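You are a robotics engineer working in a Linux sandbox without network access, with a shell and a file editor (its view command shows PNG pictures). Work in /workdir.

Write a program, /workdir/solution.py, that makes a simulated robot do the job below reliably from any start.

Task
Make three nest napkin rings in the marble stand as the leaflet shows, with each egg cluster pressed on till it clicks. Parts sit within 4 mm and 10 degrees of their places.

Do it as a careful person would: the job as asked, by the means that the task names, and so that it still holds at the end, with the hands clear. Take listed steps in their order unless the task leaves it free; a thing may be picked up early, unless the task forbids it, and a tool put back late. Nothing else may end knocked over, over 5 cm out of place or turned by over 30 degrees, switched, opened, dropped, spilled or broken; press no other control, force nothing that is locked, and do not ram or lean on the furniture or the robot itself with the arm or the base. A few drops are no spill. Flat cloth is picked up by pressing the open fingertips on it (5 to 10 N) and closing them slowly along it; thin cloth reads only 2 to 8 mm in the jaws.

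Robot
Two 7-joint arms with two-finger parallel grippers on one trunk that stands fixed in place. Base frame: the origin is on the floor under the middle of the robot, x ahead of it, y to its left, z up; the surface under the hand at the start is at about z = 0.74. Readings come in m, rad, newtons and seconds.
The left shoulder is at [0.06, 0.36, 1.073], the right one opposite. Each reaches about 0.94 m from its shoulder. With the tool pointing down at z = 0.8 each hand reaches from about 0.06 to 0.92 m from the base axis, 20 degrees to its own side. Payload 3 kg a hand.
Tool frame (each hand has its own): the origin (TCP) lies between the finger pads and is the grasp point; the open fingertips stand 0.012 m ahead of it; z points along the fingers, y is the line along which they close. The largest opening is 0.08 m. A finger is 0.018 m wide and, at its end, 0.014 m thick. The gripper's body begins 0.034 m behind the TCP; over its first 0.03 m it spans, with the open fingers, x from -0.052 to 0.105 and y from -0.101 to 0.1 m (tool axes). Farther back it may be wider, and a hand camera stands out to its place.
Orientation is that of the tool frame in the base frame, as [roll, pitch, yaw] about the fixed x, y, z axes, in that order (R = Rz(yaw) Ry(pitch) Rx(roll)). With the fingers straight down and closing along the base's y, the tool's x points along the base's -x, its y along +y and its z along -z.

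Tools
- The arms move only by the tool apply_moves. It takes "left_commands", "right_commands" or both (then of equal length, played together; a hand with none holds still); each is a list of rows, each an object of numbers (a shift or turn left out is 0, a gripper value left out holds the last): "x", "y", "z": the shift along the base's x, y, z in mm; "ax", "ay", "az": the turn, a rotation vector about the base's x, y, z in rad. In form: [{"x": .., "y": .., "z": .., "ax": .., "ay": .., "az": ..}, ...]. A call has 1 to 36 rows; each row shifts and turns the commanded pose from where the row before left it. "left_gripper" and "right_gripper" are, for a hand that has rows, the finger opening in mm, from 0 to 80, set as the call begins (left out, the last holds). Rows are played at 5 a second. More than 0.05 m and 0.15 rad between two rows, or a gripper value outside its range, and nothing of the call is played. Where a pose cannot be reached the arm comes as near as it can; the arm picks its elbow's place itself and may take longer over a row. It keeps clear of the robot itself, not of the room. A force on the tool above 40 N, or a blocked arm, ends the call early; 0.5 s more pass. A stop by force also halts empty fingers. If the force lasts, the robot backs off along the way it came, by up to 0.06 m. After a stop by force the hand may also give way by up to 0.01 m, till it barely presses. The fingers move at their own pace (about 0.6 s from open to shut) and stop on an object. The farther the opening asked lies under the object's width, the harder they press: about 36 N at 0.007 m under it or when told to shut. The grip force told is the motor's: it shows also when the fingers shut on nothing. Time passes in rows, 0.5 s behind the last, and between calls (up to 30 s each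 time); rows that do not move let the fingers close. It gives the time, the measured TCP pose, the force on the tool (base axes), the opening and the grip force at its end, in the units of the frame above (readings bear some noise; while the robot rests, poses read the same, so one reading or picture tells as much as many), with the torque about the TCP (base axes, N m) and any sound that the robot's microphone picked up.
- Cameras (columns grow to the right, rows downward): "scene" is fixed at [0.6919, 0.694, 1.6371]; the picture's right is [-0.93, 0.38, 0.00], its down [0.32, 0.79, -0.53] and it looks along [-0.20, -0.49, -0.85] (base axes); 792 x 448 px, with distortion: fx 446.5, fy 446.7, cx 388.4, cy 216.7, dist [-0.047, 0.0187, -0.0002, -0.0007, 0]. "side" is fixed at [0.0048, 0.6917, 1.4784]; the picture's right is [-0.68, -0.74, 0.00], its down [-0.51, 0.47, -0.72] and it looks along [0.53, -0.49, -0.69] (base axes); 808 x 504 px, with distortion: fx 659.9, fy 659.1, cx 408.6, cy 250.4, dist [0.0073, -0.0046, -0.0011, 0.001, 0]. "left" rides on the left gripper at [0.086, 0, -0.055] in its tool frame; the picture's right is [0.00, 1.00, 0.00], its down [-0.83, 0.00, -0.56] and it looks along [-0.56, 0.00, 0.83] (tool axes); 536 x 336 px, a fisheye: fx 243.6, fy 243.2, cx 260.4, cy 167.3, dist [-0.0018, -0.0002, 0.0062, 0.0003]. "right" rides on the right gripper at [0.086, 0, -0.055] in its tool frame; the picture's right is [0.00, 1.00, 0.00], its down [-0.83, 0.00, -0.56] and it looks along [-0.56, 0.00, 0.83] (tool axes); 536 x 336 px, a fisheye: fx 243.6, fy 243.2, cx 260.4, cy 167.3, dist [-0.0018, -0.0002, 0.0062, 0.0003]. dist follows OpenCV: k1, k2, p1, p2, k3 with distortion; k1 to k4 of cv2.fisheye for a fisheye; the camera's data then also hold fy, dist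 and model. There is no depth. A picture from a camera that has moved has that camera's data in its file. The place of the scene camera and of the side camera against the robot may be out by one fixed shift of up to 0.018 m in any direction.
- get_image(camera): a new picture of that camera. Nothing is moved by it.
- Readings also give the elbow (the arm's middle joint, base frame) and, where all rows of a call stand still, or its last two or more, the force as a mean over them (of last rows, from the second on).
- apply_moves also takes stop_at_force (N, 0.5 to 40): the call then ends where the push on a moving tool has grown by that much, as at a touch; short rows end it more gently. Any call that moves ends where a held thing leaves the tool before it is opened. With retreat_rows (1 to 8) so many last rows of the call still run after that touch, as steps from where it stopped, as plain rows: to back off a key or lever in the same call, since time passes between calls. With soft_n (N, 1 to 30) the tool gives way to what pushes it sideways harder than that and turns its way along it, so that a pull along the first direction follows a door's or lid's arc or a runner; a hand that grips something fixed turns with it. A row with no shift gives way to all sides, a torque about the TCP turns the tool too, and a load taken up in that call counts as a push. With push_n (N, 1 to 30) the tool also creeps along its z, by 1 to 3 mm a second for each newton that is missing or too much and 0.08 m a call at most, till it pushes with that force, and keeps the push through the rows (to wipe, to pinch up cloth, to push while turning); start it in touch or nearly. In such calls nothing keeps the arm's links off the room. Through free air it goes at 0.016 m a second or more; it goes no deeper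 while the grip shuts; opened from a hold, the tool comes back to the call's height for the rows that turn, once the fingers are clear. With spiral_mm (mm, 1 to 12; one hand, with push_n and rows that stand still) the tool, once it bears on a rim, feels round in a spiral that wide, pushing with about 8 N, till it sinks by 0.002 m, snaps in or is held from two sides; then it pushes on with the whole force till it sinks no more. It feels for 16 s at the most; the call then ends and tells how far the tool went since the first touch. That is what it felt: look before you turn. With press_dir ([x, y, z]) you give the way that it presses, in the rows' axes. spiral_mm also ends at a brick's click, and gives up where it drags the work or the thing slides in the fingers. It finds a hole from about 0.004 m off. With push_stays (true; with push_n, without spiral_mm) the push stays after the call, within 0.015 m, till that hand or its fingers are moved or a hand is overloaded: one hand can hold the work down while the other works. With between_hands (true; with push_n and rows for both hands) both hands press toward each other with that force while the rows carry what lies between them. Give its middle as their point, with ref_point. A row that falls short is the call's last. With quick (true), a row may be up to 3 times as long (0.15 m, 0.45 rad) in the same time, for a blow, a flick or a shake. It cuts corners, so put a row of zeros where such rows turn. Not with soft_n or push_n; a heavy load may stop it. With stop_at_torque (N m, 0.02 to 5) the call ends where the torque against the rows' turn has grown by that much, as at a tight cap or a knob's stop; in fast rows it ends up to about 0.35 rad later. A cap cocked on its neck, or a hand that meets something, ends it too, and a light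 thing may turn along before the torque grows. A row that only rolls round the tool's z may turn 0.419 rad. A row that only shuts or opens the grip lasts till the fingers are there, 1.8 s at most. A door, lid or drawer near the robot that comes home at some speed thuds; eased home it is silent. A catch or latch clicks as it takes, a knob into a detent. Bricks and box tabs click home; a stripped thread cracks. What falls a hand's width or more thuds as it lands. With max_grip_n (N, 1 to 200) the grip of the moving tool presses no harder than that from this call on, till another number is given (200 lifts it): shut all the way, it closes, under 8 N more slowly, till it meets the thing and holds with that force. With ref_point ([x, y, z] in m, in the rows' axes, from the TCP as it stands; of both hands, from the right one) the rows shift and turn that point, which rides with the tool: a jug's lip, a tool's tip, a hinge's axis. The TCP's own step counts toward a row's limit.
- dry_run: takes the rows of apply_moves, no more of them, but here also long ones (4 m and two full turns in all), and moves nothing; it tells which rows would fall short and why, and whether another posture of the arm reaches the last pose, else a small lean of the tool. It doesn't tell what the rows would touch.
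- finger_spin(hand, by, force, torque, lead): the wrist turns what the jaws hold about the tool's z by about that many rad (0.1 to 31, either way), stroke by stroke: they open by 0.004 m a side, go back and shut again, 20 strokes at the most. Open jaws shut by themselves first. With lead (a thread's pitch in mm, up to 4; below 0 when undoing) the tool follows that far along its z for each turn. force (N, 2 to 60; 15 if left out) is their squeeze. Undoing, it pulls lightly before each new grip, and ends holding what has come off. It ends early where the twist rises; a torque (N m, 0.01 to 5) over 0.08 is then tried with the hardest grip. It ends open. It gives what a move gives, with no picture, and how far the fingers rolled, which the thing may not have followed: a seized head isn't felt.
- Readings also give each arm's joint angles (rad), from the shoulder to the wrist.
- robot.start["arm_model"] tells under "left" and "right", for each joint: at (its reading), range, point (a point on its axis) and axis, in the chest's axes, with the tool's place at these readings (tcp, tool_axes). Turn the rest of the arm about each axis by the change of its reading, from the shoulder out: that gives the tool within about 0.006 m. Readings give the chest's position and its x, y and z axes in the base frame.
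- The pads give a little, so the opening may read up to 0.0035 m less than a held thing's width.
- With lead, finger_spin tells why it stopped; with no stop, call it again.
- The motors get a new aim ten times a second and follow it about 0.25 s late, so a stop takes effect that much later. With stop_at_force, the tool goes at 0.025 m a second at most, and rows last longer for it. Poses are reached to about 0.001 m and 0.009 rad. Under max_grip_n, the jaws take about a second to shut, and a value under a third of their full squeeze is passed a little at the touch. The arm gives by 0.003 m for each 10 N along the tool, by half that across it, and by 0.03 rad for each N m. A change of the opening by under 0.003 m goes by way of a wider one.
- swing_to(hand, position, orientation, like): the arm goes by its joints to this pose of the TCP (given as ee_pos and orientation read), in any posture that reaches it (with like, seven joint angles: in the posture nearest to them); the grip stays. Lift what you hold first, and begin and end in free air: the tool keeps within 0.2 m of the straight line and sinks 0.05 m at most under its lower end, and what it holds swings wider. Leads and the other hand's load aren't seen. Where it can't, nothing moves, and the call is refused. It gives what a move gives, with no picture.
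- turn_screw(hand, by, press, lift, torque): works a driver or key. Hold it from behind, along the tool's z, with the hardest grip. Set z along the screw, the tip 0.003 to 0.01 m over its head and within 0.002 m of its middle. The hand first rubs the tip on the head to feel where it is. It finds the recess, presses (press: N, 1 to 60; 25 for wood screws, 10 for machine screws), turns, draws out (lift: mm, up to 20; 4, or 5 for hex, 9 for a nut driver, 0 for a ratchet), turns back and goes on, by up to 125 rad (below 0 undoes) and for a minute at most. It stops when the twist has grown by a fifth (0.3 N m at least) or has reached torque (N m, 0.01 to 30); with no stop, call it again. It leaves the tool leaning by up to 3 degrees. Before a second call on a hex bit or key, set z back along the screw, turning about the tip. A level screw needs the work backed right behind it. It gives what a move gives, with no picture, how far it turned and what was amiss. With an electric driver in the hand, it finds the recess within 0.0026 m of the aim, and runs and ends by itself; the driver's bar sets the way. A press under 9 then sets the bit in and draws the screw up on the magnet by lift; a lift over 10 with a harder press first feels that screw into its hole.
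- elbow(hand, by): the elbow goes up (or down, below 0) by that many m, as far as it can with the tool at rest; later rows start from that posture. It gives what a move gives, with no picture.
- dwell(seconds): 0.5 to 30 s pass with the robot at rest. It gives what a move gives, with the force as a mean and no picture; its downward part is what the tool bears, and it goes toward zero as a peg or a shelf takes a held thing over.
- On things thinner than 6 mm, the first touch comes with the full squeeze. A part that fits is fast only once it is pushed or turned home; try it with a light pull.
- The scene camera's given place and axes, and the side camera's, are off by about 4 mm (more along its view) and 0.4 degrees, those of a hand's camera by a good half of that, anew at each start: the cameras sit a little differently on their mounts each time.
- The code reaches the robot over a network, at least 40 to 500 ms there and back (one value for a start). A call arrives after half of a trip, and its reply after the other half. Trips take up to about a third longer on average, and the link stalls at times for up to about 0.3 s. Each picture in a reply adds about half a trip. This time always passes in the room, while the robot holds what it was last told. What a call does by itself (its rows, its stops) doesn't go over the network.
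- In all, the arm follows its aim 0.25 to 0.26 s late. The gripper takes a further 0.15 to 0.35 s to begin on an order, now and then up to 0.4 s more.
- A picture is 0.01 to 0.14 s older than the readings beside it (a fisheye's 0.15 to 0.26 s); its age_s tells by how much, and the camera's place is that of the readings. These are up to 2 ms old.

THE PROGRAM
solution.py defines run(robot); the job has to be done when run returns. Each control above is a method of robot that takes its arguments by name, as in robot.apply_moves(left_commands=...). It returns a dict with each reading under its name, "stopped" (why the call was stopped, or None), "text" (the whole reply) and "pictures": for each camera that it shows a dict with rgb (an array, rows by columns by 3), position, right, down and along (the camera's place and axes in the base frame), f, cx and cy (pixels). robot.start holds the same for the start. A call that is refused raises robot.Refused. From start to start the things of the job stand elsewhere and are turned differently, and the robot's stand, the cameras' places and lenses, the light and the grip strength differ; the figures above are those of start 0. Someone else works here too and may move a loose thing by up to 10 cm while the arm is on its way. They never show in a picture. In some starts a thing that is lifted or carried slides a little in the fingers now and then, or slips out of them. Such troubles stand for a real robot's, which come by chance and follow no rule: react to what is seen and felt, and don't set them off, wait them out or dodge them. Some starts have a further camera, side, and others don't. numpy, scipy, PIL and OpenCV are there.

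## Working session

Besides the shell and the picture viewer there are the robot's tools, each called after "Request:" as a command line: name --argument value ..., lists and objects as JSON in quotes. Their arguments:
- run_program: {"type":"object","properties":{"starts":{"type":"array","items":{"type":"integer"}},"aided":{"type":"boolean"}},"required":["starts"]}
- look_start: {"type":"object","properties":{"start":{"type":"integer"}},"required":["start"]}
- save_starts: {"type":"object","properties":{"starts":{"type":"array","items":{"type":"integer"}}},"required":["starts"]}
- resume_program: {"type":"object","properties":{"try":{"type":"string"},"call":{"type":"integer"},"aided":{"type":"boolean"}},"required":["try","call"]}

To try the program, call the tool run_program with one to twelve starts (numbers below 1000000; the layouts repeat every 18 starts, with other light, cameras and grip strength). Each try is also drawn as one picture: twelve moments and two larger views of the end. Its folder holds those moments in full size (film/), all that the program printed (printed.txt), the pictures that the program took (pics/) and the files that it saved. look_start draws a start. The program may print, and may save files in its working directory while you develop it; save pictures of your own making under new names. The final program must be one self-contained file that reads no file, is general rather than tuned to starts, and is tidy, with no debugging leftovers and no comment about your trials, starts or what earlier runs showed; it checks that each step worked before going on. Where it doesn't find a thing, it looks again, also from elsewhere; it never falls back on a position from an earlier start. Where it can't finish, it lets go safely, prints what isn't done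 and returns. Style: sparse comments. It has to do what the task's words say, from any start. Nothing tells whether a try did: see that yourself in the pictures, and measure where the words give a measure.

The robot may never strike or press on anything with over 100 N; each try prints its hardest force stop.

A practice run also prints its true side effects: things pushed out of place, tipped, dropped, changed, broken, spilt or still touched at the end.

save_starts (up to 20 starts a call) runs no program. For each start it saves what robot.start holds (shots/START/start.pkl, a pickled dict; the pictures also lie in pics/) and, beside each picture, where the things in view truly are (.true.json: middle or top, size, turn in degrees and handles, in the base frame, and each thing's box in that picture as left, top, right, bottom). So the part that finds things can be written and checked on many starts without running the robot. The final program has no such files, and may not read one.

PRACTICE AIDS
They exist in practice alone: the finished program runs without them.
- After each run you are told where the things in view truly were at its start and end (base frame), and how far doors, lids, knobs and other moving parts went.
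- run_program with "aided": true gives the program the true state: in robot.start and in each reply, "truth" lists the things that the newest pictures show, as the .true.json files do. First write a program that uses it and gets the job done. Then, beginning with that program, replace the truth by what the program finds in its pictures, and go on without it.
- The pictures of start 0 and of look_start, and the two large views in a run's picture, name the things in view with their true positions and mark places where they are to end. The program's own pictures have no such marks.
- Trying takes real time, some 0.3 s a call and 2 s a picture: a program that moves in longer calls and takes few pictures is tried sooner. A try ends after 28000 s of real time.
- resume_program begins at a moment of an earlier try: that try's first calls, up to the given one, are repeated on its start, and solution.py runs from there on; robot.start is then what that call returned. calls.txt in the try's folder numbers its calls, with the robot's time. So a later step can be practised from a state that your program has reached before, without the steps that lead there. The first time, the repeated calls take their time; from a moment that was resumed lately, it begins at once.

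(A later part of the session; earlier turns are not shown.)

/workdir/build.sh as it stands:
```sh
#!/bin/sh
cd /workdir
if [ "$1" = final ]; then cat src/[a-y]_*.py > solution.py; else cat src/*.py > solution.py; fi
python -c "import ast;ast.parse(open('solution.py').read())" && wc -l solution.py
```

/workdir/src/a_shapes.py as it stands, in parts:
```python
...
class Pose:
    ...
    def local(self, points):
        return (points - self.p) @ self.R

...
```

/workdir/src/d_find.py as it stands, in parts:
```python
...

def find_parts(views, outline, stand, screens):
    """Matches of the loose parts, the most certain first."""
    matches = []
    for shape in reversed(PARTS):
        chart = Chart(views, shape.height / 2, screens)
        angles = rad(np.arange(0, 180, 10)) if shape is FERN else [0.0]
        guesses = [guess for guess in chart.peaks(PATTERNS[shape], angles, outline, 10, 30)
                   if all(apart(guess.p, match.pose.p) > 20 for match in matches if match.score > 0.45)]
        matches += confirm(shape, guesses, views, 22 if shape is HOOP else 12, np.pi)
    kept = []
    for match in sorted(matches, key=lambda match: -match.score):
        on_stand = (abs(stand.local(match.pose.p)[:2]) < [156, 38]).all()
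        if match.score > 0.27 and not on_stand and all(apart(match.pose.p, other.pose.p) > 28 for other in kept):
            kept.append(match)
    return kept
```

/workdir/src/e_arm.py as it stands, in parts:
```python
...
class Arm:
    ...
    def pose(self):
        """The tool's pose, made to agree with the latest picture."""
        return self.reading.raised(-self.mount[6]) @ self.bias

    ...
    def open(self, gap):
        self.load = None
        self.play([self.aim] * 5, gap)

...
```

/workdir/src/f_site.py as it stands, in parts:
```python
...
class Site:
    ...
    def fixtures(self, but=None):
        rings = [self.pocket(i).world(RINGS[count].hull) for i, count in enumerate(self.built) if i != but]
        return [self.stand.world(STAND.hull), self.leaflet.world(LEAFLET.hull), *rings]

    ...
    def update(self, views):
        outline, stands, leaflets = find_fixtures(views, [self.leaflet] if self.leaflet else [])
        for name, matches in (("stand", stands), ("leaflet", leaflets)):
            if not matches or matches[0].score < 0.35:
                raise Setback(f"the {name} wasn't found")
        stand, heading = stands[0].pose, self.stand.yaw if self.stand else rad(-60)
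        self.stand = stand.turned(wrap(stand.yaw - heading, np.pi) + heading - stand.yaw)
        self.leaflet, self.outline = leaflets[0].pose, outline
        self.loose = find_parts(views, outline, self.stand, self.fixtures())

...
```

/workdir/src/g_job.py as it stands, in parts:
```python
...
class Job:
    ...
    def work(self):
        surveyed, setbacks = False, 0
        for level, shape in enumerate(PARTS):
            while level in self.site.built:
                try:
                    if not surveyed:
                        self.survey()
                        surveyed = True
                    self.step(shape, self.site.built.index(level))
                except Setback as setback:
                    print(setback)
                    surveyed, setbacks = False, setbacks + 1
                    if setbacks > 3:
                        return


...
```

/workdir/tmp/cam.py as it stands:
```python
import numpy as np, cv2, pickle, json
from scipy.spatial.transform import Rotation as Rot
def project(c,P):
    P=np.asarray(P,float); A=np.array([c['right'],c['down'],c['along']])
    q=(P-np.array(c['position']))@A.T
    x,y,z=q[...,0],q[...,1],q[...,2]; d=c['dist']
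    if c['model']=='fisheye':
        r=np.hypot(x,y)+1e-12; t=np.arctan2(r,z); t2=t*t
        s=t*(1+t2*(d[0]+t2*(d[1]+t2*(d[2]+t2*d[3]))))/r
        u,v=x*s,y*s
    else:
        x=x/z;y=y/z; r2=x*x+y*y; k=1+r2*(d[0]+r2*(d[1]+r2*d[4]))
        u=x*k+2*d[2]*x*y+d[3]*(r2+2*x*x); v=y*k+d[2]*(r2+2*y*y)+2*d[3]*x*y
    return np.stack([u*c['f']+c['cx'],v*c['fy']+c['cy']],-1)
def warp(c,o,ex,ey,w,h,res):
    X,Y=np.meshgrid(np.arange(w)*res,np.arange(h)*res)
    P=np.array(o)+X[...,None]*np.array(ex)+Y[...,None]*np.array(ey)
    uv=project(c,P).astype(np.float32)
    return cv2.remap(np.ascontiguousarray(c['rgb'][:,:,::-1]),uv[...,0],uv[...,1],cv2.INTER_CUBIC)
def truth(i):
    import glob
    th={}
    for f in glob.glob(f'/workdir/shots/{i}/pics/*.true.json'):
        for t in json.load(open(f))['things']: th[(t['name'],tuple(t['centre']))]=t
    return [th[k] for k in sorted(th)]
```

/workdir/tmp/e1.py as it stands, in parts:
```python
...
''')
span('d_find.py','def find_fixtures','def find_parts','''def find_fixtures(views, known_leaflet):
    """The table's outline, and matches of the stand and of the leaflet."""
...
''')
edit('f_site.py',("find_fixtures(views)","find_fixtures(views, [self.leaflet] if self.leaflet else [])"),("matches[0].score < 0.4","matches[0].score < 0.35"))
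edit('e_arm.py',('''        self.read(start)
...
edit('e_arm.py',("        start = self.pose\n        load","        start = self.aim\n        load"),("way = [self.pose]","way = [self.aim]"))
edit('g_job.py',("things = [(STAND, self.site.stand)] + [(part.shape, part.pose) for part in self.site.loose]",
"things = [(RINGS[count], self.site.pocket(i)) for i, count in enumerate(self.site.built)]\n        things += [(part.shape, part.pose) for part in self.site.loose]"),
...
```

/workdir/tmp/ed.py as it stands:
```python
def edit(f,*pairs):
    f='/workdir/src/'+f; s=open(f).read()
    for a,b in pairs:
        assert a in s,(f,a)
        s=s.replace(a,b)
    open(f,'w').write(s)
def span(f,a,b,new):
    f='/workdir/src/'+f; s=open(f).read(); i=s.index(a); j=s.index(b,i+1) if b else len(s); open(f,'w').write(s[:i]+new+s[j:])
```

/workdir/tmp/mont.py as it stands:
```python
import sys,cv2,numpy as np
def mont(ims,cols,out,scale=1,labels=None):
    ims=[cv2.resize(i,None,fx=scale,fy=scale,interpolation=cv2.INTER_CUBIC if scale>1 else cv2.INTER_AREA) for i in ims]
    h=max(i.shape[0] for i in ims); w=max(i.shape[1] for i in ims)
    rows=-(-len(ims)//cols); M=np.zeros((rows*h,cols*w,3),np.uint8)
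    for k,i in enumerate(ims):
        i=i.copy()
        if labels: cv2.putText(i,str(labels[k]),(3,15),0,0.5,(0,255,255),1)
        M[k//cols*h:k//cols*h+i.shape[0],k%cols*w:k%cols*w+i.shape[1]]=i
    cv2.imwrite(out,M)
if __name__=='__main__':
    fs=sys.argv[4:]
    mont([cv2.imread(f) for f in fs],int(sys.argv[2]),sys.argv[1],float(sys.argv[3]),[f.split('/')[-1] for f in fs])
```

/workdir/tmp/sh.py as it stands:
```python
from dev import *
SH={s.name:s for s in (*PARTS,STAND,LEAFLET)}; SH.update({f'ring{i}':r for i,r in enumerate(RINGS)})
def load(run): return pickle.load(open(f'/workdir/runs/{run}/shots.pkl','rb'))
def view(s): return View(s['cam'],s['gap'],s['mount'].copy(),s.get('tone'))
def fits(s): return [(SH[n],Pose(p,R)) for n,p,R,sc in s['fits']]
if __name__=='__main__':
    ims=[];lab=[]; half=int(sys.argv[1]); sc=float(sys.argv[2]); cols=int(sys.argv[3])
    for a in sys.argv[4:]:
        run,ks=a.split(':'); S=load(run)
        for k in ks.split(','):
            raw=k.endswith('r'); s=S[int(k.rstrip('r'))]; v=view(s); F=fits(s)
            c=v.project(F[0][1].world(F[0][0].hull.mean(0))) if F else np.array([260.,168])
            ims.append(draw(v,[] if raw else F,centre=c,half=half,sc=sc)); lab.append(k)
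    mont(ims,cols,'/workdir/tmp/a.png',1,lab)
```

View /workdir/runs/010_start24/film.png

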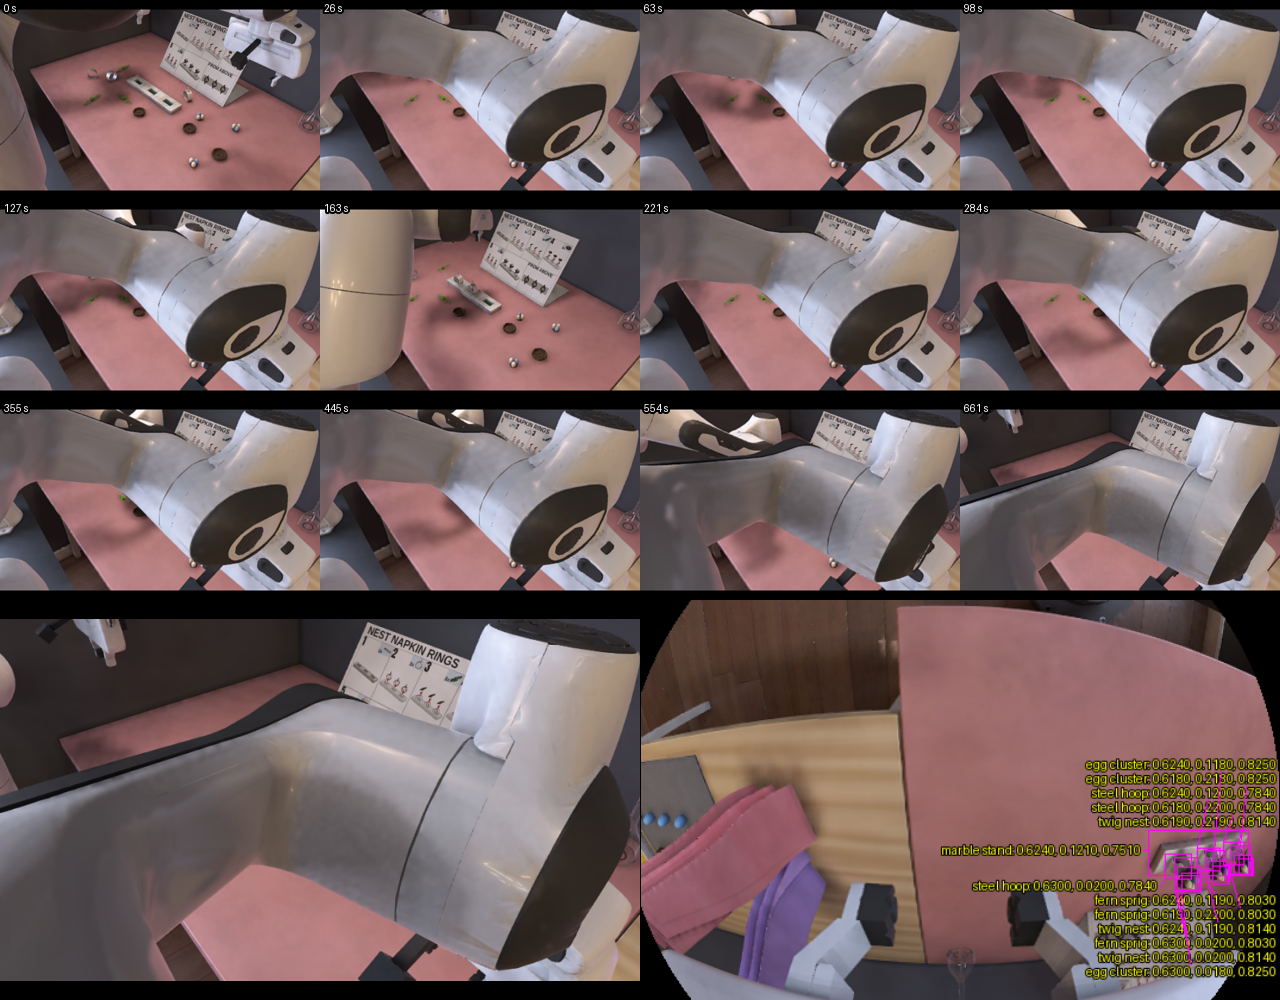

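```bash
cd /workdir/tmp; grep ' look ' ../runs/010_start24/log.txt | sed -n 18,24p | cut -c1-120; cat dev.py; python sh.py 110 3 2 010_start24:20,20r,0,0r
```

```text
[72 166s] look 17 right [588.9 121.4 113.2] yaw 59.8 tilt 0.2 bias [0.6 0.9 0.4] [0.1 0.  0.1]
[75 170s] look 18 right [589.3 119.6 134.9] yaw 30.1 tilt 15.2 bias [0.9 0.5 0.1] [ 0.1  0.  -0. ]
[78 175s] look 19 right [591.  118.8 100. ] yaw 0.0 tilt 0.2 bias [ 0.9 -0.4  0.2] [ 0.1  0.  -0. ]
[81 180s] look 20 right [590.1 120.2 125.1] yaw -30.0 tilt 19.7 bias [ 0.6 -1.1  0.6] [ 0.  -0.1 -0. ]
[84 184s] look 21 right [590.  119.4 115.3] yaw -59.9 tilt 0.2 bias [ 0.3 -1.2  0.2] [-0.  -0.1 -0. ]
[86 197s] look 22 right [ 817.9 -118.9  115.7] yaw 6.0 tilt 21.9 bias [ 0.9 -0.1 -0.1] [ 0.  0. -0.]
[93 212s] look 23 right [ 644.8 -135.2  219.2] yaw 17.2 tilt 0.2 bias [1.2 0.  0.4] [0.1 0.  0.1]
import sys,pickle,glob,json,types
sys.path.insert(0,'/workdir/tmp')
from mont import mont
src=''.join(open(f).read() for f in sorted(glob.glob('/workdir/src/[a-y]_*.py')))
open('/workdir/tmp/sol.py','w').write(src)
from sol import *
import sol
from cam import truth
np.set_printoptions(precision=2,suppress=True,linewidth=220)
KIND={'steel hoop':HOOP,'fern sprig':FERN,'twig nest':NEST,'egg cluster':EGGS,'marble stand':STAND,'leaflet':LEAFLET}
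def tpose(t):
    k=KIND[t['name']]; a=rad(t['yaw']); p=np.array([t['centre'][0]*1000,t['centre'][1]*1000,0.])
    if k is EGGS: p-=2.0*np.array([np.cos(a),np.sin(a),0])
    if k is LEAFLET: a+=np.pi/2; p-=96.5*np.array([np.cos(a),np.sin(a),0])
    return k,Pose(p,spin(a))
def M0(): return np.r_[np.zeros(6),740.]
def things(i): return [tpose(t) for t in truth(i%18) if t['name'] in KIND]
def draw(v,items,centre=None,half=62,sc=3):
    uvs=[v.project(p.world(visible(k,p,v)[:,:3])) for k,p in items]
    im=np.ascontiguousarray(np.uint8(255*(v.rgb[:,:,::-1]/255)**0.75)); c=np.zeros(2); off=0
    im[v.clear==0]=im[v.clear==0]//2+np.uint8([60,0,0])
    if half:
        c=np.round(v.project(items[0][1].p+[0,0,getattr(items[0][0],'height',0)/2]) if centre is None else centre); off=half
        im=cv2.getRectSubPix(im,(2*half+1,2*half+1),(float(c[0]),float(c[1])))
    im=cv2.resize(im,None,fx=sc,fy=sc,interpolation=cv2.INTER_CUBIC)
    for uv in uvs:
        for p in (uv-c+off+0.5)*sc-0.5: cv2.circle(im,tuple(np.int32(np.round(p*4))),2,(0,255,255),-1,cv2.LINE_AA,2)
    return im
```

```bash
cd /workdir/tmp; python sh.py 0 1.2 2 010_start24:22,22r,0,0r
```

```text
(no output)
```

View /workdir/tmp/a.png

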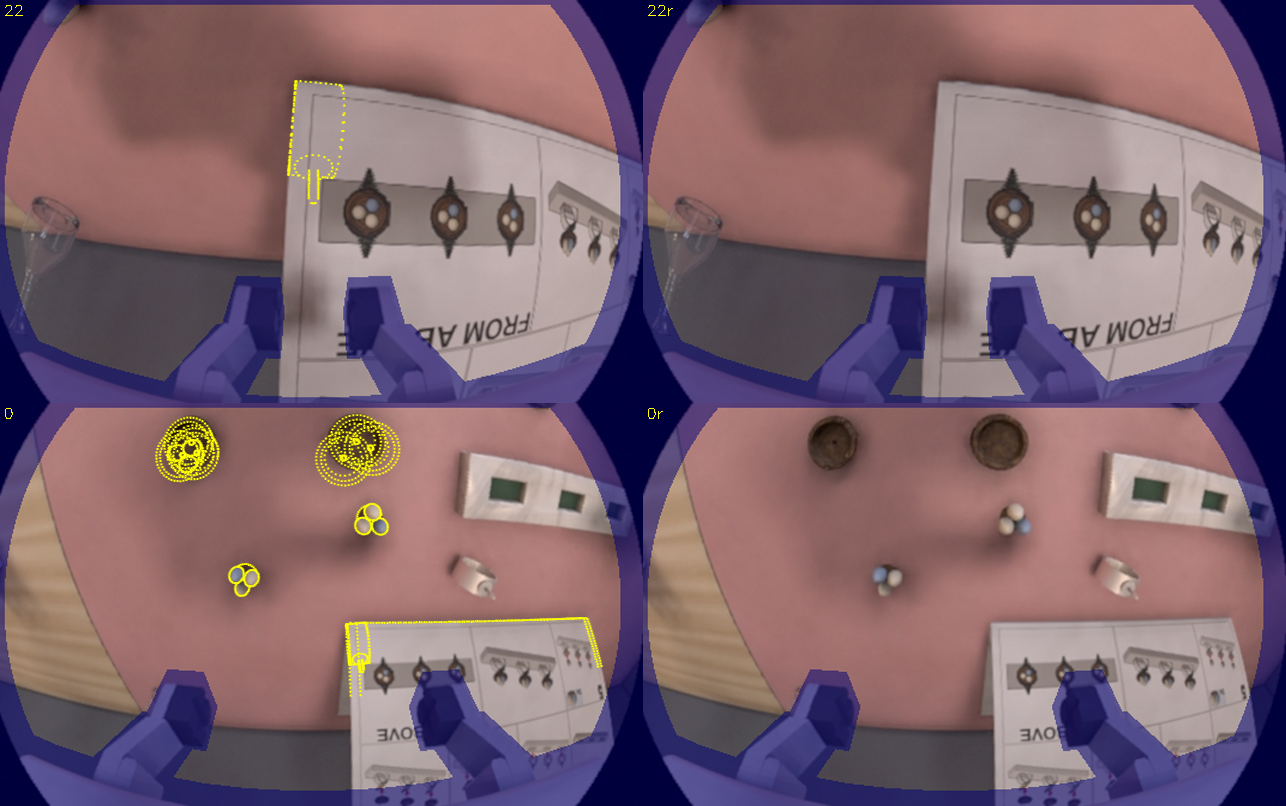

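```bash
cd /workdir/tmp; python - <<'E'
from ed import *
edit('d_find.py',("def find_parts(views, outline, stand, screens):","def find_parts(views, outline, stand, leaflet, screens):"),
("""        on_stand = (abs(stand.local(match.pose.p)[:2]) < [156, 38]).all()
        if match.score > 0.27 and not on_stand and all(""","""        on_stand = (abs(stand.local(match.pose.p)[:2]) < [156, 38]).all()
        on_leaflet = (abs(leaflet.local(match.pose.p)[:2] - [96, 0]) < [104, 225]).all()
        if match.score > 0.27 and not (on_stand or on_leaflet) and all("""))
edit('f_site.py',("find_parts(views, outline, self.stand, self.fixtures())","find_parts(views, outline, self.stand, self.leaflet, self.fixtures())"))
edit('g_job.py',("setbacks > 3","setbacks > 5"))
E
cd ..; ./build.sh
```

```text
1289 solution.py
```

Request:
run_program --starts '[26,28,29,30,31,32,33,34,35,19,20,22]' --aided true

```text
start 26: the program ran to its end; ended at 649 s after 275 calls; force stops 0; side effects: none; picture: runs/011_start26/film.png
truly, at the start (base frame, m): marble stand middle [0.605, 0.05, 0.751], turned -90.0 degrees; steel hoop middle [0.614, 0.341, 0.773], turned 23.0 degrees; fern sprig middle [0.476, 0.092, 0.744], turned 129.0 degrees; twig nest middle [0.52, -0.014, 0.747], turned -179.0 degrees; steel hoop middle [0.729, 0.041, 0.773], turned -30.0 degrees; fern sprig middle [0.41, 0.257, 0.744], turned 109.0 degrees; twig nest middle [0.704, -0.151, 0.747], turned -70.0 degrees; steel hoop middle [0.69, 0.28, 0.773], turned 178.0 degrees; fern sprig middle [0.527, 0.228, 0.744], turned 90.0 degrees; twig nest middle [0.712, 0.155, 0.747], turned -15.0 degrees; egg cluster middle [0.419, -0.147, 0.753], turned -157.0 degrees; egg cluster middle [0.734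, -0.07, 0.753], turned -136.0 degrees; egg cluster middle [0.48, -0.217, 0.753], turned 52.0 degrees; leaflet middle [0.917, 0.062, 0.873], turned -90.0 degrees
truly, at the end (base frame, m): marble stand middle [0.605, 0.05, 0.751], turned -90.0 degrees; steel hoop middle [0.605, 0.149, 0.784], turned -90.0 degrees; fern sprig middle [0.604, 0.149, 0.803], turned -91.0 degrees; twig nest middle [0.604, -0.05, 0.814], turned -89.0 degrees; steel hoop middle [0.605, 0.048, 0.784], turned -90.0 degrees; fern sprig middle [0.604, 0.049, 0.803], turned 90.0 degrees; twig nest middle [0.605, 0.149, 0.814], turned -70.0 degrees; steel hoop middle [0.604, -0.05, 0.784], turned 90.0 degrees; fern sprig middle [0.604, -0.05, 0.803], turned 90.0 degrees; twig nest middle [0.605, 0.049, 0.814], turned -45.0 degrees; egg cluster middle [0.605, 0.147, 0.825], turned -89.0 degrees; egg cluster middle [0.604, -0.052, 0.825], turned -90.0 degrees; egg cluster middle [0.605, 0.046, 0.825], turned -90.0 degrees
put down 136
calls 275 pics 55 clock 648.9 cpu 68

start 28: the program ran to its end; ended at 611 s after 294 calls; force stops 0; side effects: none; picture: runs/011_start28/film.png
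truly, at the start (base frame, m): marble stand middle [0.605, 0.2, 0.751], turned -90.0 degrees; steel hoop middle [0.451, 0.329, 0.773], turned -10.0 degrees; fern sprig middle [0.711, 0.369, 0.744], turned -54.0 degrees; twig nest middle [0.711, 0.034, 0.747], turned 79.0 degrees; steel hoop middle [0.707, 0.162, 0.773], turned 36.0 degrees; fern sprig middle [0.519, 0.423, 0.744], turned 35.0 degrees; twig nest middle [0.733, 0.267, 0.747], turned -152.0 degrees; steel hoop middle [0.762, 0.505, 0.773], turned 77.0 degrees; fern sprig middle [0.481, 0.186, 0.744], turned -35.0 degrees; twig nest middle [0.847, -0.116, 0.747], turned 29.0 degrees; egg cluster middle [0.552, -0.044, 0.753], turned 146.0 degrees; egg cluster middle [0.646, -0.013, 0.753], turned 156.0 degrees; egg cluster middle [0.612, -0.189, 0.753], turned 95.0 degrees; leaflet middle [0.905, 0.256, 0.873], turned -91.0 degrees
truly, at the end (base frame, m): marble stand middle [0.605, 0.2, 0.751], turned -90.0 degrees; steel hoop middle [0.606, 0.3, 0.784], turned -90.0 degrees; fern sprig middle [0.604, 0.1, 0.803], turned 90.0 degrees; twig nest middle [0.606, 0.3, 0.814], turned 110.0 degrees; steel hoop middle [0.604, 0.201, 0.784], turned 90.0 degrees; fern sprig middle [0.605, 0.201, 0.803], turned 91.0 degrees; twig nest middle [0.604, 0.201, 0.814], turned -61.0 degrees; steel hoop middle [0.605, 0.1, 0.784], turned 90.0 degrees; fern sprig middle [0.606, 0.299, 0.803], turned 95.0 degrees; twig nest middle [0.604, 0.1, 0.814], turned 90.0 degrees; egg cluster middle [0.606, 0.298, 0.825], turned -91.0 degrees; egg cluster middle [0.604, 0.199, 0.825], turned -91.0 degrees; egg cluster middle [0.605, 0.098, 0.825], turned -89.0 degrees
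put down 82
a fern is no longer where it was
calls 294 pics 61 clock 610.7 cpu 67

start 29: the program ran to its end; ended at 459 s after 170 calls; force stops 0; side effects: none; picture: runs/011_start29/film.png
truly, at the start (base frame, m): marble stand middle [0.481, 0.198, 0.751], turned 167.0 degrees; steel hoop middle [0.58, 0.08, 0.773], turned -109.0 degrees; fern sprig middle [0.594, 0.4, 0.744], turned 129.0 degrees; twig nest middle [0.596, -0.214, 0.747], turned 9.0 degrees; steel hoop middle [0.708, 0.304, 0.773], turned -132.0 degrees; fern sprig middle [0.358, 0.344, 0.744], turned -150.0 degrees; twig nest middle [0.452, -0.223, 0.747], turned 89.0 degrees; steel hoop middle [0.506, 0.463, 0.773], turned 66.0 degrees; fern sprig middle [0.606, 0.54, 0.744], turned 113.0 degrees; twig nest middle [0.735, -0.058, 0.747], turned -17.0 degrees; egg cluster middle [0.61, -0.03, 0.753], turned -137.0 degrees; egg cluster middle [0.353, 0.029, 0.753], turned 159.0 degrees; egg cluster middle [0.487, -0.064, 0.753], turned -43.0 degrees; leaflet middle [0.887, 0.252, 0.873], turned -90.0 degrees
truly, at the end (base frame, m): marble stand middle [0.481, 0.198, 0.751], turned 167.0 degrees; steel hoop middle [0.384, 0.22, 0.784], turned -13.0 degrees; fern sprig middle [0.594, 0.4, 0.744], turned 129.0 degrees; twig nest middle [0.596, -0.214, 0.747], turned 9.0 degrees; steel hoop middle [0.48, 0.197, 0.784], turned -12.0 degrees; fern sprig middle [0.26, 0.332, 0.744], turned 144.0 degrees; twig nest middle [0.452, -0.223, 0.747], turned 89.0 degrees; steel hoop middle [0.359, 0.319, 0.751], turned 80.0 degrees; fern sprig middle [0.606, 0.54, 0.744], turned 113.0 degrees; twig nest middle [0.735, -0.058, 0.747], turned -17.0 degrees; egg cluster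 middle [0.61, -0.03, 0.753], turned -137.0 degrees; egg cluster middle [0.353, 0.029, 0.753], turned 159.0 degrees; egg cluster middle [0.487, -0.064, 0.753], turned -43.0 degrees
a hoop slipped out of the fingers
no hoop was found within reach
no hoop was found within reach
no hoop was found within reach
no hoop was found within reach
no hoop was found within reach
calls 170 pics 48 clock 459.2 cpu 83

start 30: the program ran to its end; ended at 636 s after 283 calls; force stops 0; side effects: none; picture: runs/011_start30/film.png
truly, at the start (base frame, m): marble stand middle [0.649, 0.195, 0.751], turned -88.0 degrees; steel hoop middle [0.795, 0.226, 0.773], turned -93.0 degrees; fern sprig middle [0.674, 0.425, 0.744], turned 104.0 degrees; twig nest middle [0.82, -0.003, 0.747], turned 96.0 degrees; steel hoop middle [0.473, 0.152, 0.773], turned -49.0 degrees; fern sprig middle [0.505, 0.32, 0.744], turned -88.0 degrees; twig nest middle [0.515, -0.141, 0.747], turned -79.0 degrees; steel hoop middle [0.785, 0.317, 0.773], turned 56.0 degrees; fern sprig middle [0.4, 0.436, 0.744], turned -50.0 degrees; twig nest middle [0.735, -0.176, 0.747], turned 90.0 degrees; egg cluster middle [0.779, 0.163, 0.753], turned -177.0 degrees; egg cluster middle [0.738, -0.002, 0.753], turned -76.0 degrees; egg cluster middle [0.483, 0.046, 0.753], turned 118.0 degrees; leaflet middle [0.98, 0.203, 0.873], turned -92.0 degrees
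truly, at the end (base frame, m): marble stand middle [0.649, 0.195, 0.751], turned -88.0 degrees; steel hoop middle [0.648, 0.194, 0.784], turned -88.0 degrees; fern sprig middle [0.648, 0.194, 0.803], turned 92.0 degrees; twig nest middle [0.652, 0.094, 0.814], turned 129.0 degrees; steel hoop middle [0.644, 0.295, 0.784], turned -88.0 degrees; fern sprig middle [0.645, 0.294, 0.803], turned -88.0 degrees; twig nest middle [0.644, 0.295, 0.814], turned -47.0 degrees; steel hoop middle [0.652, 0.094, 0.784], turned 92.0 degrees; fern sprig middle [0.652, 0.095, 0.803], turned -88.0 degrees; twig nest middle [0.647, 0.194, 0.814], turned 63.0 degrees; egg cluster middle [0.648, 0.192, 0.825], turned -88.0 degrees; egg cluster middle [0.652, 0.092, 0.825], turned -89.0 degrees; egg cluster middle [0.645, 0.293, 0.825], turned -87.0 degrees
a fern slipped out of the fingers
calls 283 pics 59 clock 635.5 cpu 69

start 31: the program ran to its end; ended at 530 s after 239 calls; force stops 0; side effects: none; picture: runs/011_start31/film.png
truly, at the start (base frame, m): marble stand middle [0.615, 0.206, 0.751], turned 169.0 degrees; steel hoop middle [0.576, 0.031, 0.773], turned -62.0 degrees; fern sprig middle [0.371, 0.467, 0.744], turned -126.0 degrees; twig nest middle [0.353, -0.037, 0.747], turned 38.0 degrees; steel hoop middle [0.561, 0.307, 0.773], turned 9.0 degrees; fern sprig middle [0.709, 0.56, 0.744], turned -125.0 degrees; twig nest middle [0.586, -0.136, 0.747], turned -152.0 degrees; steel hoop middle [0.755, 0.414, 0.773], turned -123.0 degrees; fern sprig middle [0.557, 0.398, 0.744], turned 112.0 degrees; twig nest middle [0.75, 0.011, 0.747], turned -102.0 degrees; egg cluster middle [0.622, -0.038, 0.753], turned 167.0 degrees; egg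 cluster middle [0.666, 0.041, 0.753], turned 144.0 degrees; egg cluster middle [0.724, -0.142, 0.753], turned -157.0 degrees; leaflet middle [0.907, 0.164, 0.873], turned -90.0 degrees; bud vase middle [0.97, -0.36, 0.815], turned -70.0 degrees
truly, at the end (base frame, m): marble stand middle [0.615, 0.206, 0.751], turned 169.0 degrees; steel hoop middle [0.614, 0.206, 0.784], turned -12.0 degrees; fern sprig middle [0.614, 0.207, 0.803], turned 168.0 degrees; twig nest middle [0.614, 0.207, 0.814], turned 86.0 degrees; steel hoop middle [0.517, 0.225, 0.784], turned -12.0 degrees; fern sprig middle [0.714, 0.186, 0.803], turned 168.0 degrees; twig nest middle [0.517, 0.226, 0.814], turned -134.0 degrees; steel hoop middle [0.714, 0.186, 0.784], turned -12.0 degrees; fern sprig middle [0.517, 0.226, 0.803], turned -12.0 degrees; twig nest middle [0.714, 0.186, 0.814], turned -144.0 degrees; egg cluster middle [0.519, 0.225, 0.825], turned -11.0 degrees; egg cluster middle [0.616, 0.206, 0.825], turned -11.0 degrees; egg cluster middle [0.716, 0.185, 0.825], turned -12.0 degrees
calls 239 pics 47 clock 530.0 cpu 48

start 32: the program ran to its end; ended at 732 s after 340 calls; force stops 0; side effects: none; picture: runs/011_start32/film.png
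truly, at the start (base frame, m): marble stand middle [0.621, 0.056, 0.751], turned -96.0 degrees; steel hoop middle [0.606, 0.286, 0.773], turned -128.0 degrees; fern sprig middle [0.355, 0.211, 0.744], turned 125.0 degrees; twig nest middle [0.524, 0.162, 0.747], turned 146.0 degrees; steel hoop middle [0.712, 0.192, 0.773], turned 74.0 degrees; fern sprig middle [0.621, 0.431, 0.744], turned 98.0 degrees; twig nest middle [0.422, -0.278, 0.747], turned -144.0 degrees; steel hoop middle [0.446, 0.091, 0.773], turned 166.0 degrees; fern sprig middle [0.389, 0.423, 0.744], turned -126.0 degrees; twig nest middle [0.641, -0.164, 0.747], turned -22.0 degrees; egg cluster middle [0.51, -0.09, 0.753], turned -23.0 degrees; egg cluster middle [0.646, -0.342, 0.753], turned 158.0 degrees; egg cluster middle [0.876, -0.159, 0.753], turned 83.0 degrees; leaflet middle [0.856, 0.205, 0.873], turned -91.0 degrees
truly, at the end (base frame, m): marble stand middle [0.621, 0.056, 0.751], turned -96.0 degrees; steel hoop middle [0.62, 0.055, 0.784], turned -96.0 degrees; fern sprig middle [0.63, 0.155, 0.803], turned -95.0 degrees; twig nest middle [0.63, 0.155, 0.814], turned 111.0 degrees; steel hoop middle [0.63, 0.155, 0.784], turned 84.0 degrees; fern sprig middle [0.62, 0.056, 0.803], turned 85.0 degrees; twig nest middle [0.611, -0.043, 0.814], turned -119.0 degrees; steel hoop middle [0.611, -0.043, 0.784], turned -96.0 degrees; fern sprig middle [0.611, -0.043, 0.803], turned -95.0 degrees; twig nest middle [0.62, 0.055, 0.814], turned 3.0 degrees; egg cluster middle [0.621, 0.057, 0.825], turned 85.0 degrees; egg cluster middle [0.611, -0.041, 0.825], turned 86.0 degrees; egg cluster middle [0.63, 0.157, 0.825], turned 84.0 degrees
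there is no free spot for a hoop
put down 68
the stand is no longer where it was
a fern is no longer where it was
calls 340 pics 75 clock 731.7 cpu 186

start 33: the program ran to its end; ended at 502 s after 239 calls; force stops 0; side effects: none; picture: runs/011_start33/film.png
truly, at the start (base frame, m): marble stand middle [0.586, 0.279, 0.751], turned -74.0 degrees; steel hoop middle [0.419, 0.276, 0.773], turned 88.0 degrees; fern sprig middle [0.731, 0.366, 0.744], turned -87.0 degrees; twig nest middle [0.655, -0.072, 0.747], turned -29.0 degrees; steel hoop middle [0.662, 0.537, 0.773], turned 57.0 degrees; fern sprig middle [0.729, 0.463, 0.744], turned 159.0 degrees; twig nest middle [0.458, 0.199, 0.747], turned -169.0 degrees; steel hoop middle [0.458, 0.545, 0.773], turned -41.0 degrees; fern sprig middle [0.704, 0.641, 0.744], turned -82.0 degrees; twig nest middle [0.707, 0.068, 0.747], turned 62.0 degrees; egg cluster middle [0.778, -0.002, 0.753], turned -23.0 degrees; egg cluster middle [0.71, 0.268, 0.753], turned -53.0 degrees; egg cluster middle [0.385, 0.139, 0.753], turned 85.0 degrees; bud vase middle [0.97, -0.26, 0.815], turned -70.0 degrees
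truly, at the end (base frame, m): marble stand middle [0.586, 0.279, 0.751], turned -74.0 degrees; steel hoop middle [0.585, 0.278, 0.784], turned 106.0 degrees; fern sprig middle [0.558, 0.373, 0.803], turned -68.0 degrees; twig nest middle [0.613, 0.183, 0.814], turned -14.0 degrees; steel hoop middle [0.614, 0.183, 0.784], turned -74.0 degrees; fern sprig middle [0.614, 0.183, 0.803], turned 105.0 degrees; twig nest middle [0.585, 0.278, 0.814], turned -153.0 degrees; steel hoop middle [0.558, 0.373, 0.784], turned -74.0 degrees; fern sprig middle [0.585, 0.277, 0.803], turned -74.0 degrees; twig nest middle [0.558, 0.373, 0.814], turned 91.0 degrees; egg cluster middle [0.614, 0.181, 0.825], turned -75.0 degrees; egg cluster middle [0.586, 0.276, 0.825], turned -74.0 degrees; egg cluster middle [0.558, 0.371, 0.825], turned -75.0 degrees
calls 239 pics 47 clock 501.4 cpu 44

start 34: the program ran to its end; ended at 647 s after 262 calls; force stops 0; side effects: none; picture: runs/011_start34/film.png
truly, at the start (base frame, m): marble stand middle [0.498, 0.13, 0.751], turned 0.0 degrees; steel hoop middle [0.725, 0.594, 0.773], turned -83.0 degrees; fern sprig middle [0.69, 0.441, 0.744], turned -104.0 degrees; twig nest middle [0.375, -0.047, 0.747], turned 167.0 degrees; steel hoop middle [0.586, 0.398, 0.773], turned 41.0 degrees; fern sprig middle [0.527, 0.614, 0.744], turned -161.0 degrees; twig nest middle [0.707, -0.03, 0.747], turned 152.0 degrees; steel hoop middle [0.713, 0.37, 0.773], turned -23.0 degrees; fern sprig middle [0.545, 0.284, 0.744], turned 61.0 degrees; twig nest middle [0.69, 0.215, 0.747], turned 8.0 degrees; egg cluster middle [0.499, 0.025, 0.753], turned 38.0 degrees; egg cluster middle [0.634, -0.062, 0.753], turned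 -104.0 degrees; egg cluster middle [0.656, -0.169, 0.753], turned -3.0 degrees
truly, at the end (base frame, m): marble stand middle [0.498, 0.13, 0.751], turned 0.0 degrees; steel hoop middle [0.598, 0.131, 0.784], turned 0.0 degrees; fern sprig middle [0.497, 0.131, 0.803], turned -180.0 degrees; twig nest middle [0.497, 0.131, 0.814], turned -162.0 degrees; steel hoop middle [0.497, 0.131, 0.784], turned 0.0 degrees; fern sprig middle [0.598, 0.132, 0.803], turned 180.0 degrees; twig nest middle [0.598, 0.131, 0.814], turned -175.0 degrees; steel hoop middle [0.399, 0.13, 0.784], turned 0.0 degrees; fern sprig middle [0.399, 0.131, 0.803], turned 0.0 degrees; twig nest middle [0.399, 0.131, 0.814], turned 34.0 degrees; egg cluster middle [0.6, 0.131, 0.825], turned 0.0 degrees; egg cluster middle [0.401, 0.13, 0.825], turned 0.0 degrees; egg cluster middle [0.499, 0.131, 0.825], turned -1.0 degrees
calls 262 pics 52 clock 646.6 cpu 54

start 35: the program ran to its end; ended at 618 s after 275 calls; force stops 0; side effects: none; picture: runs/011_start35/film.png
truly, at the start (base frame, m): marble stand middle [0.667, 0.194, 0.751], turned -91.0 degrees; steel hoop middle [0.71, 0.602, 0.773], turned -29.0 degrees; fern sprig middle [0.605, 0.526, 0.744], turned 74.0 degrees; twig nest middle [0.633, -0.02, 0.747], turned -4.0 degrees; steel hoop middle [0.731, 0.396, 0.773], turned 153.0 degrees; fern sprig middle [0.559, 0.233, 0.744], turned -79.0 degrees; twig nest middle [0.528, 0.082, 0.747], turned -119.0 degrees; steel hoop middle [0.855, 0.528, 0.773], turned -78.0 degrees; fern sprig middle [0.773, 0.299, 0.744], turned -164.0 degrees; twig nest middle [0.586, -0.176, 0.747], turned -61.0 degrees; egg cluster middle [0.695, -0.135, 0.753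], turned 36.0 degrees; egg cluster middle [0.77, 0.062, 0.753], turned -169.0 degrees; egg cluster middle [0.807, -0.041, 0.753], turned -17.0 degrees
truly, at the end (base frame, m): marble stand middle [0.667, 0.194, 0.751], turned -91.0 degrees; steel hoop middle [0.667, 0.193, 0.784], turned -91.0 degrees; fern sprig middle [0.667, 0.193, 0.803], turned 89.0 degrees; twig nest middle [0.668, 0.295, 0.814], turned -5.0 degrees; steel hoop middle [0.669, 0.295, 0.784], turned 89.0 degrees; fern sprig middle [0.669, 0.295, 0.803], turned -90.0 degrees; twig nest middle [0.666, 0.192, 0.814], turned -149.0 degrees; steel hoop middle [0.664, 0.093, 0.784], turned -91.0 degrees; fern sprig middle [0.665, 0.093, 0.803], turned -91.0 degrees; twig nest middle [0.664, 0.093, 0.815], turned -32.0 degrees; egg cluster middle [0.669, 0.293, 0.825], turned -90.0 degrees; egg cluster middle [0.667, 0.191, 0.825], turned -91.0 degrees; egg cluster middle [0.664, 0.091, 0.825], turned -92.0 degrees
put down 86
calls 275 pics 54 clock 617.6 cpu 59

start 19: the program ran to its end; ended at 766 s after 310 calls; force stops 0; side effects: none; picture: runs/011_start19/film.png
truly, at the start (base frame, m): marble stand middle [0.707, 0.064, 0.751], turned -101.0 degrees; steel hoop middle [0.815, 0.051, 0.773], turned 48.0 degrees; fern sprig middle [0.825, 0.354, 0.744], turned 123.0 degrees; twig nest middle [0.592, 0.061, 0.747], turned -6.0 degrees; steel hoop middle [0.583, 0.185, 0.773], turned -83.0 degrees; fern sprig middle [0.805, 0.466, 0.744], turned 98.0 degrees; twig nest middle [0.67, -0.262, 0.747], turned -127.0 degrees; steel hoop middle [0.572, 0.391, 0.773], turned 65.0 degrees; fern sprig middle [0.641, 0.47, 0.744], turned -100.0 degrees; twig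 nest middle [0.594, -0.053, 0.747], turned -52.0 degrees; egg cluster middle [0.805, -0.12, 0.753], turned -64.0 degrees; egg cluster middle [0.814, -0.028, 0.753], turned -59.0 degrees; egg cluster middle [0.515, 0.007, 0.753], turned 121.0 degrees; leaflet middle [0.962, 0.049, 0.873], turned -89.0 degrees
truly, at the end (base frame, m): marble stand middle [0.707, 0.064, 0.751], turned -101.0 degrees; steel hoop middle [0.707, 0.064, 0.784], turned 78.0 degrees; fern sprig middle [0.688, -0.032, 0.803], turned 80.0 degrees; twig nest middle [0.726, 0.162, 0.814], turned -17.0 degrees; steel hoop middle [0.688, -0.032, 0.784], turned -102.0 degrees; fern sprig middle [0.725, 0.162, 0.803], turned 73.0 degrees; twig nest middle [0.707, 0.064, 0.814], turned -109.0 degrees; steel hoop middle [0.726, 0.162, 0.784], turned 79.0 degrees; fern sprig middle [0.707, 0.064, 0.803], turned -100.0 degrees; twig nest middle [0.688, -0.032, 0.814], turned -153.0 degrees; egg cluster middle [0.706, 0.062, 0.825], turned -102.0 degrees; egg cluster middle [0.687, -0.034, 0.825], turned -102.0 degrees; egg cluster middle [0.725, 0.16, 0.825], turned -102.0 degrees
put down 65
no hoop was found within reach
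put down 169
calls 310 pics 63 clock 765.5 cpu 79

start 20: the program ran to its end; ended at 579 s after 267 calls; force stops 0; side effects: none; picture: runs/011_start20/film.png
truly, at the start (base frame, m): marble stand middle [0.578, 0.223, 0.751], turned 104.0 degrees; steel hoop middle [0.604, 0.552, 0.773], turned 67.0 degrees; fern sprig middle [0.444, 0.241, 0.744], turned -71.0 degrees; twig nest middle [0.522, -0.025, 0.747], turned -99.0 degrees; steel hoop middle [0.539, 0.421, 0.773], turned -116.0 degrees; fern sprig middle [0.718, 0.461, 0.744], turned -99.0 degrees; twig nest middle [0.469, -0.18, 0.747], turned 42.0 degrees; steel hoop middle [0.743, 0.252, 0.773], turned -98.0 degrees; fern sprig middle [0.355, 0.358, 0.744], turned 165.0 degrees; twig nest middle [0.738, 0.157, 0.747], turned -29.0 degrees; egg cluster middle [0.464, 0.124, 0.753], turned -58.0 degrees; egg cluster middle [0.634, 0.008, 0.753], turned 56.0 degrees; egg cluster middle [0.69, 0.282, 0.753], turned -172.0 degrees
truly, at the end (base frame, m): marble stand middle [0.578, 0.223, 0.751], turned 104.0 degrees; steel hoop middle [0.578, 0.222, 0.784], turned 104.0 degrees; fern sprig middle [0.554, 0.32, 0.803], turned -75.0 degrees; twig nest middle [0.554, 0.319, 0.814], turned -54.0 degrees; steel hoop middle [0.553, 0.319, 0.784], turned -76.0 degrees; fern sprig middle [0.578, 0.222, 0.803], turned -75.0 degrees; twig nest middle [0.601, 0.126, 0.814], turned 44.0 degrees; steel hoop middle [0.602, 0.126, 0.784], turned -76.0 degrees; fern sprig middle [0.602, 0.126, 0.803], turned -75.0 degrees; twig nest middle [0.578, 0.223, 0.814], turned -75.0 degrees; egg cluster middle [0.603, 0.124, 0.825], turned -75.0 degrees; egg cluster middle [0.578, 0.221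, 0.825], turned -75.0 degrees; egg cluster middle [0.554, 0.317, 0.825], turned -76.0 degrees
put down 82
calls 267 pics 54 clock 578.4 cpu 56

start 22: the program ran to its end; ended at 589 s after 275 calls; force stops 0; side effects: none; picture: runs/011_start22/film.png
truly, at the start (base frame, m): marble stand middle [0.604, 0.135, 0.751], turned 11.0 degrees; steel hoop middle [0.471, -0.003, 0.773], turned 28.0 degrees; fern sprig middle [0.803, 0.427, 0.744], turned 4.0 degrees; twig nest middle [0.772, -0.051, 0.747], turned -127.0 degrees; steel hoop middle [0.56, 0.243, 0.773], turned 149.0 degrees; fern sprig middle [0.722, 0.427, 0.744], turned 28.0 degrees; twig nest middle [0.605, 0.011, 0.747], turned -99.0 degrees; steel hoop middle [0.758, 0.335, 0.773], turned -160.0 degrees; fern sprig middle [0.569, 0.518, 0.744], turned -165.0 degrees; twig nest middle [0.528, -0.193, 0.747], turned 51.0 degrees; egg cluster middle [0.423, -0.064, 0.753], turned 117.0 degrees; egg cluster middle [0.88, -0.166, 0.753], turned 123.0 degrees; egg cluster middle [0.689, -0.287, 0.753], turned 160.0 degrees; leaflet middle [0.945, 0.141, 0.873], turned -92.0 degrees
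truly, at the end (base frame, m): marble stand middle [0.604, 0.135, 0.751], turned 11.0 degrees; steel hoop middle [0.605, 0.136, 0.784], turned -169.0 degrees; fern sprig middle [0.701, 0.154, 0.803], turned 10.0 degrees; twig nest middle [0.701, 0.154, 0.814], turned -146.0 degrees; steel hoop middle [0.506, 0.116, 0.784], turned -169.0 degrees; fern sprig middle [0.506, 0.116, 0.803], turned 11.0 degrees; twig nest middle [0.505, 0.115, 0.814], turned -118.0 degrees; steel hoop middle [0.701, 0.154, 0.784], turned -169.0 degrees; fern sprig middle [0.605, 0.136, 0.803], turned -169.0 degrees; twig nest middle [0.605, 0.136, 0.814], turned 93.0 degrees; egg cluster middle [0.508, 0.116, 0.825], turned 10.0 degrees; egg cluster middle [0.703, 0.154, 0.825], turned 10.0 degrees; egg cluster middle [0.607, 0.137, 0.825], turned 12.0 degrees
put down 254
calls 275 pics 54 clock 588.7 cpu 59
```

```bash
cd /workdir; ls runs/011_start20 runs/011_start20/film; ls shots/2 shots/2/pics; python - <<'E'
import json
d=json.load(open('/workdir/shots/2/pics/000_scene.true.json'))
print(json.dumps(d)[:1500])
E
grep -v '^\[[0-9]* [0-9]*s\]     ' runs/011_start32/log.txt | grep -E 'site|SETBACK|PUT|ring' | cut -c1-200 | head -30
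```

```text
runs/011_start20:
calls.txt
film
film.png
log.txt
pics
printed.txt
shots.pkl
solution.py

runs/011_start20/film:
00_0s.png
01_30s.png
02_70s.png
03_97s.png
04_124s.png
05_160s.png
06_203s.png
07_254s.png
08_319s.png
09_378s.png
10_474s.png
11_579s.png
shots/2:
pics
start.pkl

shots/2/pics:
000_left.json
000_left.png
000_left.true.json
000_right.json
000_right.png
000_right.true.json
000_scene.json
000_scene.png
000_scene.true.json
000_side.json
000_side.png
000_side.true.json
{"time_s": 0.0, "things": [{"name": "marble stand", "centre": [0.578, 0.223, 0.751], "size": [0.3, 0.064, 0.023], "yaw": 104.0, "tilt": 0, "foot_top_z": [0.74, 0.763], "box": [445, 184, 521, 314]}, {"name": "steel hoop", "centre": [0.604, 0.552, 0.773], "size": [0.048, 0.022, 0.066], "yaw": 67.0, "tilt": 0, "foot_top_z": [0.74, 0.806], "box": [559, 136, 584, 167]}, {"name": "fern sprig", "centre": [0.444, 0.241, 0.744], "size": [0.023, 0.094, 0.009], "yaw": -71.0, "tilt": 0, "foot_top_z": [0.74, 0.749], "box": [401, 207, 451, 218]}, {"name": "twig nest", "centre": [0.522, -0.025, 0.747], "size": [0.051, 0.051, 0.014], "yaw": -99.0, "tilt": 0, "foot_top_z": [0.74, 0.754], "box": [360, 308, 394, 338]}, {"name": "steel hoop", "centre": [0.539, 0.421, 0.773], "size": [0.048, 0.022, 0.066], "yaw": -116.0, "tilt": 0, "foot_top_z": [0.74, 0.806], "box": [502, 155, 529, 188]}, {"name": "fern sprig", "centre": [0.718, 0.461, 0.744], "size": [0.023, 0.094, 0.009], "yaw": -99.0, "tilt": 0, "foot_top_z": [0.74, 0.749], "box": [587, 192, 633, 214]}, {"name": "twig nest", "centre": [0.469, -0.18, 0.747], "size": [0.051, 0.051, 0.014], "yaw": 42.0, "tilt": 0, "foot_top_z": [0.74, 0.754], "box": [261, 361, 299, 395]}, {"name": "steel hoop", "centre": [0.743, 0.252, 0.773], "size": [0.048, 0.022, 0.066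], "yaw": -98.0, "tilt": 0, "foot_top_z": [0.74, 0.806], "box": [572, 245, 600, 283]}, {"name": "fern sprig", "centre": [0.355, 0.358, 0.744], "size": [0.023, 0.094, 0.009], "yaw": 165.0, "tilt"
[18 30s] site stand [909.8 380.4   0. ] yaw -2.6 tilt 0.0 leaflet [595.1  88.6   0. ] yaw -5.3 tilt 0.0 
[39 81s] SETBACK there is no free spot for a hoop
[61 152s] site stand [897.8 377.9   0. ] yaw -3.9 tilt 0.0 leaflet [585.7  36.8   0. ] yaw -5.5 tilt 0.0 
[68 178s] PUT DOWN
[78 203s] fit ring0 [805.9 389.7   0. ] yaw -3.1 tilt 0.0 off [-7.5  5.6 -0. ] rot [ 0.   0.  -0.8] score 0.07 e 0.09 c 0.61 n 68
[78 203s] SETBACK the stand is no longer where it was
[100 245s] site stand [621.   56.5   0. ] yaw 84.6 tilt 0.0 leaflet [782.9 220.4   0. ] yaw -5.4 tilt 0.0 
[103 263s] fit ring0 [611.3 -43.7   0. ] yaw 84.5 tilt 0.0 off [-0.7 -0.2  0. ] rot [ 0.  -0.   0.1] score 0.92 e 0.92 c 1.00 n 77
[120 293s] fit ring0 [621.3  55.8   0. ] yaw 84.8 tilt 0.0 off [-0.   0.5  0. ] rot [ 0.   0.  -0.4] score 0.88 e 0.88 c 1.00 n 78
[139 324s] fit ring0 [631.1 155.4   0. ] yaw 84.4 tilt 0.0 off [0.1 0.8 0. ] rot [-0.1  0.   0.4] score 0.84 e 0.84 c 1.00 n 73
[149 343s] SETBACK a fern is no longer where it was
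[169 381s] site stand [621.5  56.1   0. ] yaw 84.4 tilt 0.0 leaflet [781.8 213.6   0. ] yaw -5.3 tilt 0.0 
[179 409s] fit ring1 [610.9 -44.6   0. ] yaw 84.4 tilt 0.0 off [ 0.7 -1.2  0. ] rot [0.  0.  0.1] score 0.60 e 0.60 c 0.97 n 130
[195 440s] fit ring1 [620.9  55.2   0. ] yaw 84.9 tilt 0.0 off [-0.2  0.3 -0. ] rot [ 0.  -0.  -0.5] score 0.58 e 0.58 c 0.98 n 127
[211 476s] fit ring1 [630.4 154.9   0. ] yaw 84.1 tilt 0.0 off [0.2 0.1 0. ] rot [-0.  -0.   0.4] score 0.54 e 0.54 c 1.00 n 131
[234 518s] calibrate [-0.19, -0.41, 2.5, 0.11, 0.18, 0.3, 740.42] [('ring2', 4), ('ring2', 5), ('ring2', 5), ('nest', 5)]
[234 518s] calibrate [-0.14, -0.38, 2.86, 0.05, 0.16, 0.32, 740.6] [('ring2', 4), ('ring2', 5), ('ring2', 4), ('nest', 5)]
[244 546s] fit ring2 [610.5 -43.2   0. ] yaw 84.1 tilt 0.0 off [-1.   0.5 -0. ] rot [-0.   0.   0.3] score 0.60 e 0.64 c 0.65 n 142
[260 572s] fit ring2 [620.7  56.5   0. ] yaw 84.1 tilt 0.0 off [-0.2 -0.4  0. ] rot [0.  0.  0.3] score 0.66 e 0.73 c 0.64 n 146
[278 608s] fit ring2 [630.5 154.6   0. ] yaw 85.4 tilt 0.0 off [-1.4 -0.3  0. ] rot [-0.  0. -1.] score 0.59 e 0.63 c 0.66 n 155
[296 644s] fit ring3 [610.4 -43.5   0. ] yaw 85.0 tilt 0.0 off [0.7 0.8 0. ] rot [-0.   0.  -0.6] score 0.57 e 0.57 c 0.99 n 184
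[313 676s] fit ring3 [620.2  57.1   0. ] yaw 84.2 tilt 0.0 off [-0.9 -0.6  0. ] rot [ 0.  -0.   0.2] score 0.53 e 0.53 c 0.81 n 168
[331 712s] fit ring3 [629.4 155.4   0. ] yaw 84.3 tilt 0.0 off [ 0.5 -1.3 -0.2] rot [ 0.  -0.   0.1] score 0.55 e 0.58 c 0.67 n 216
```

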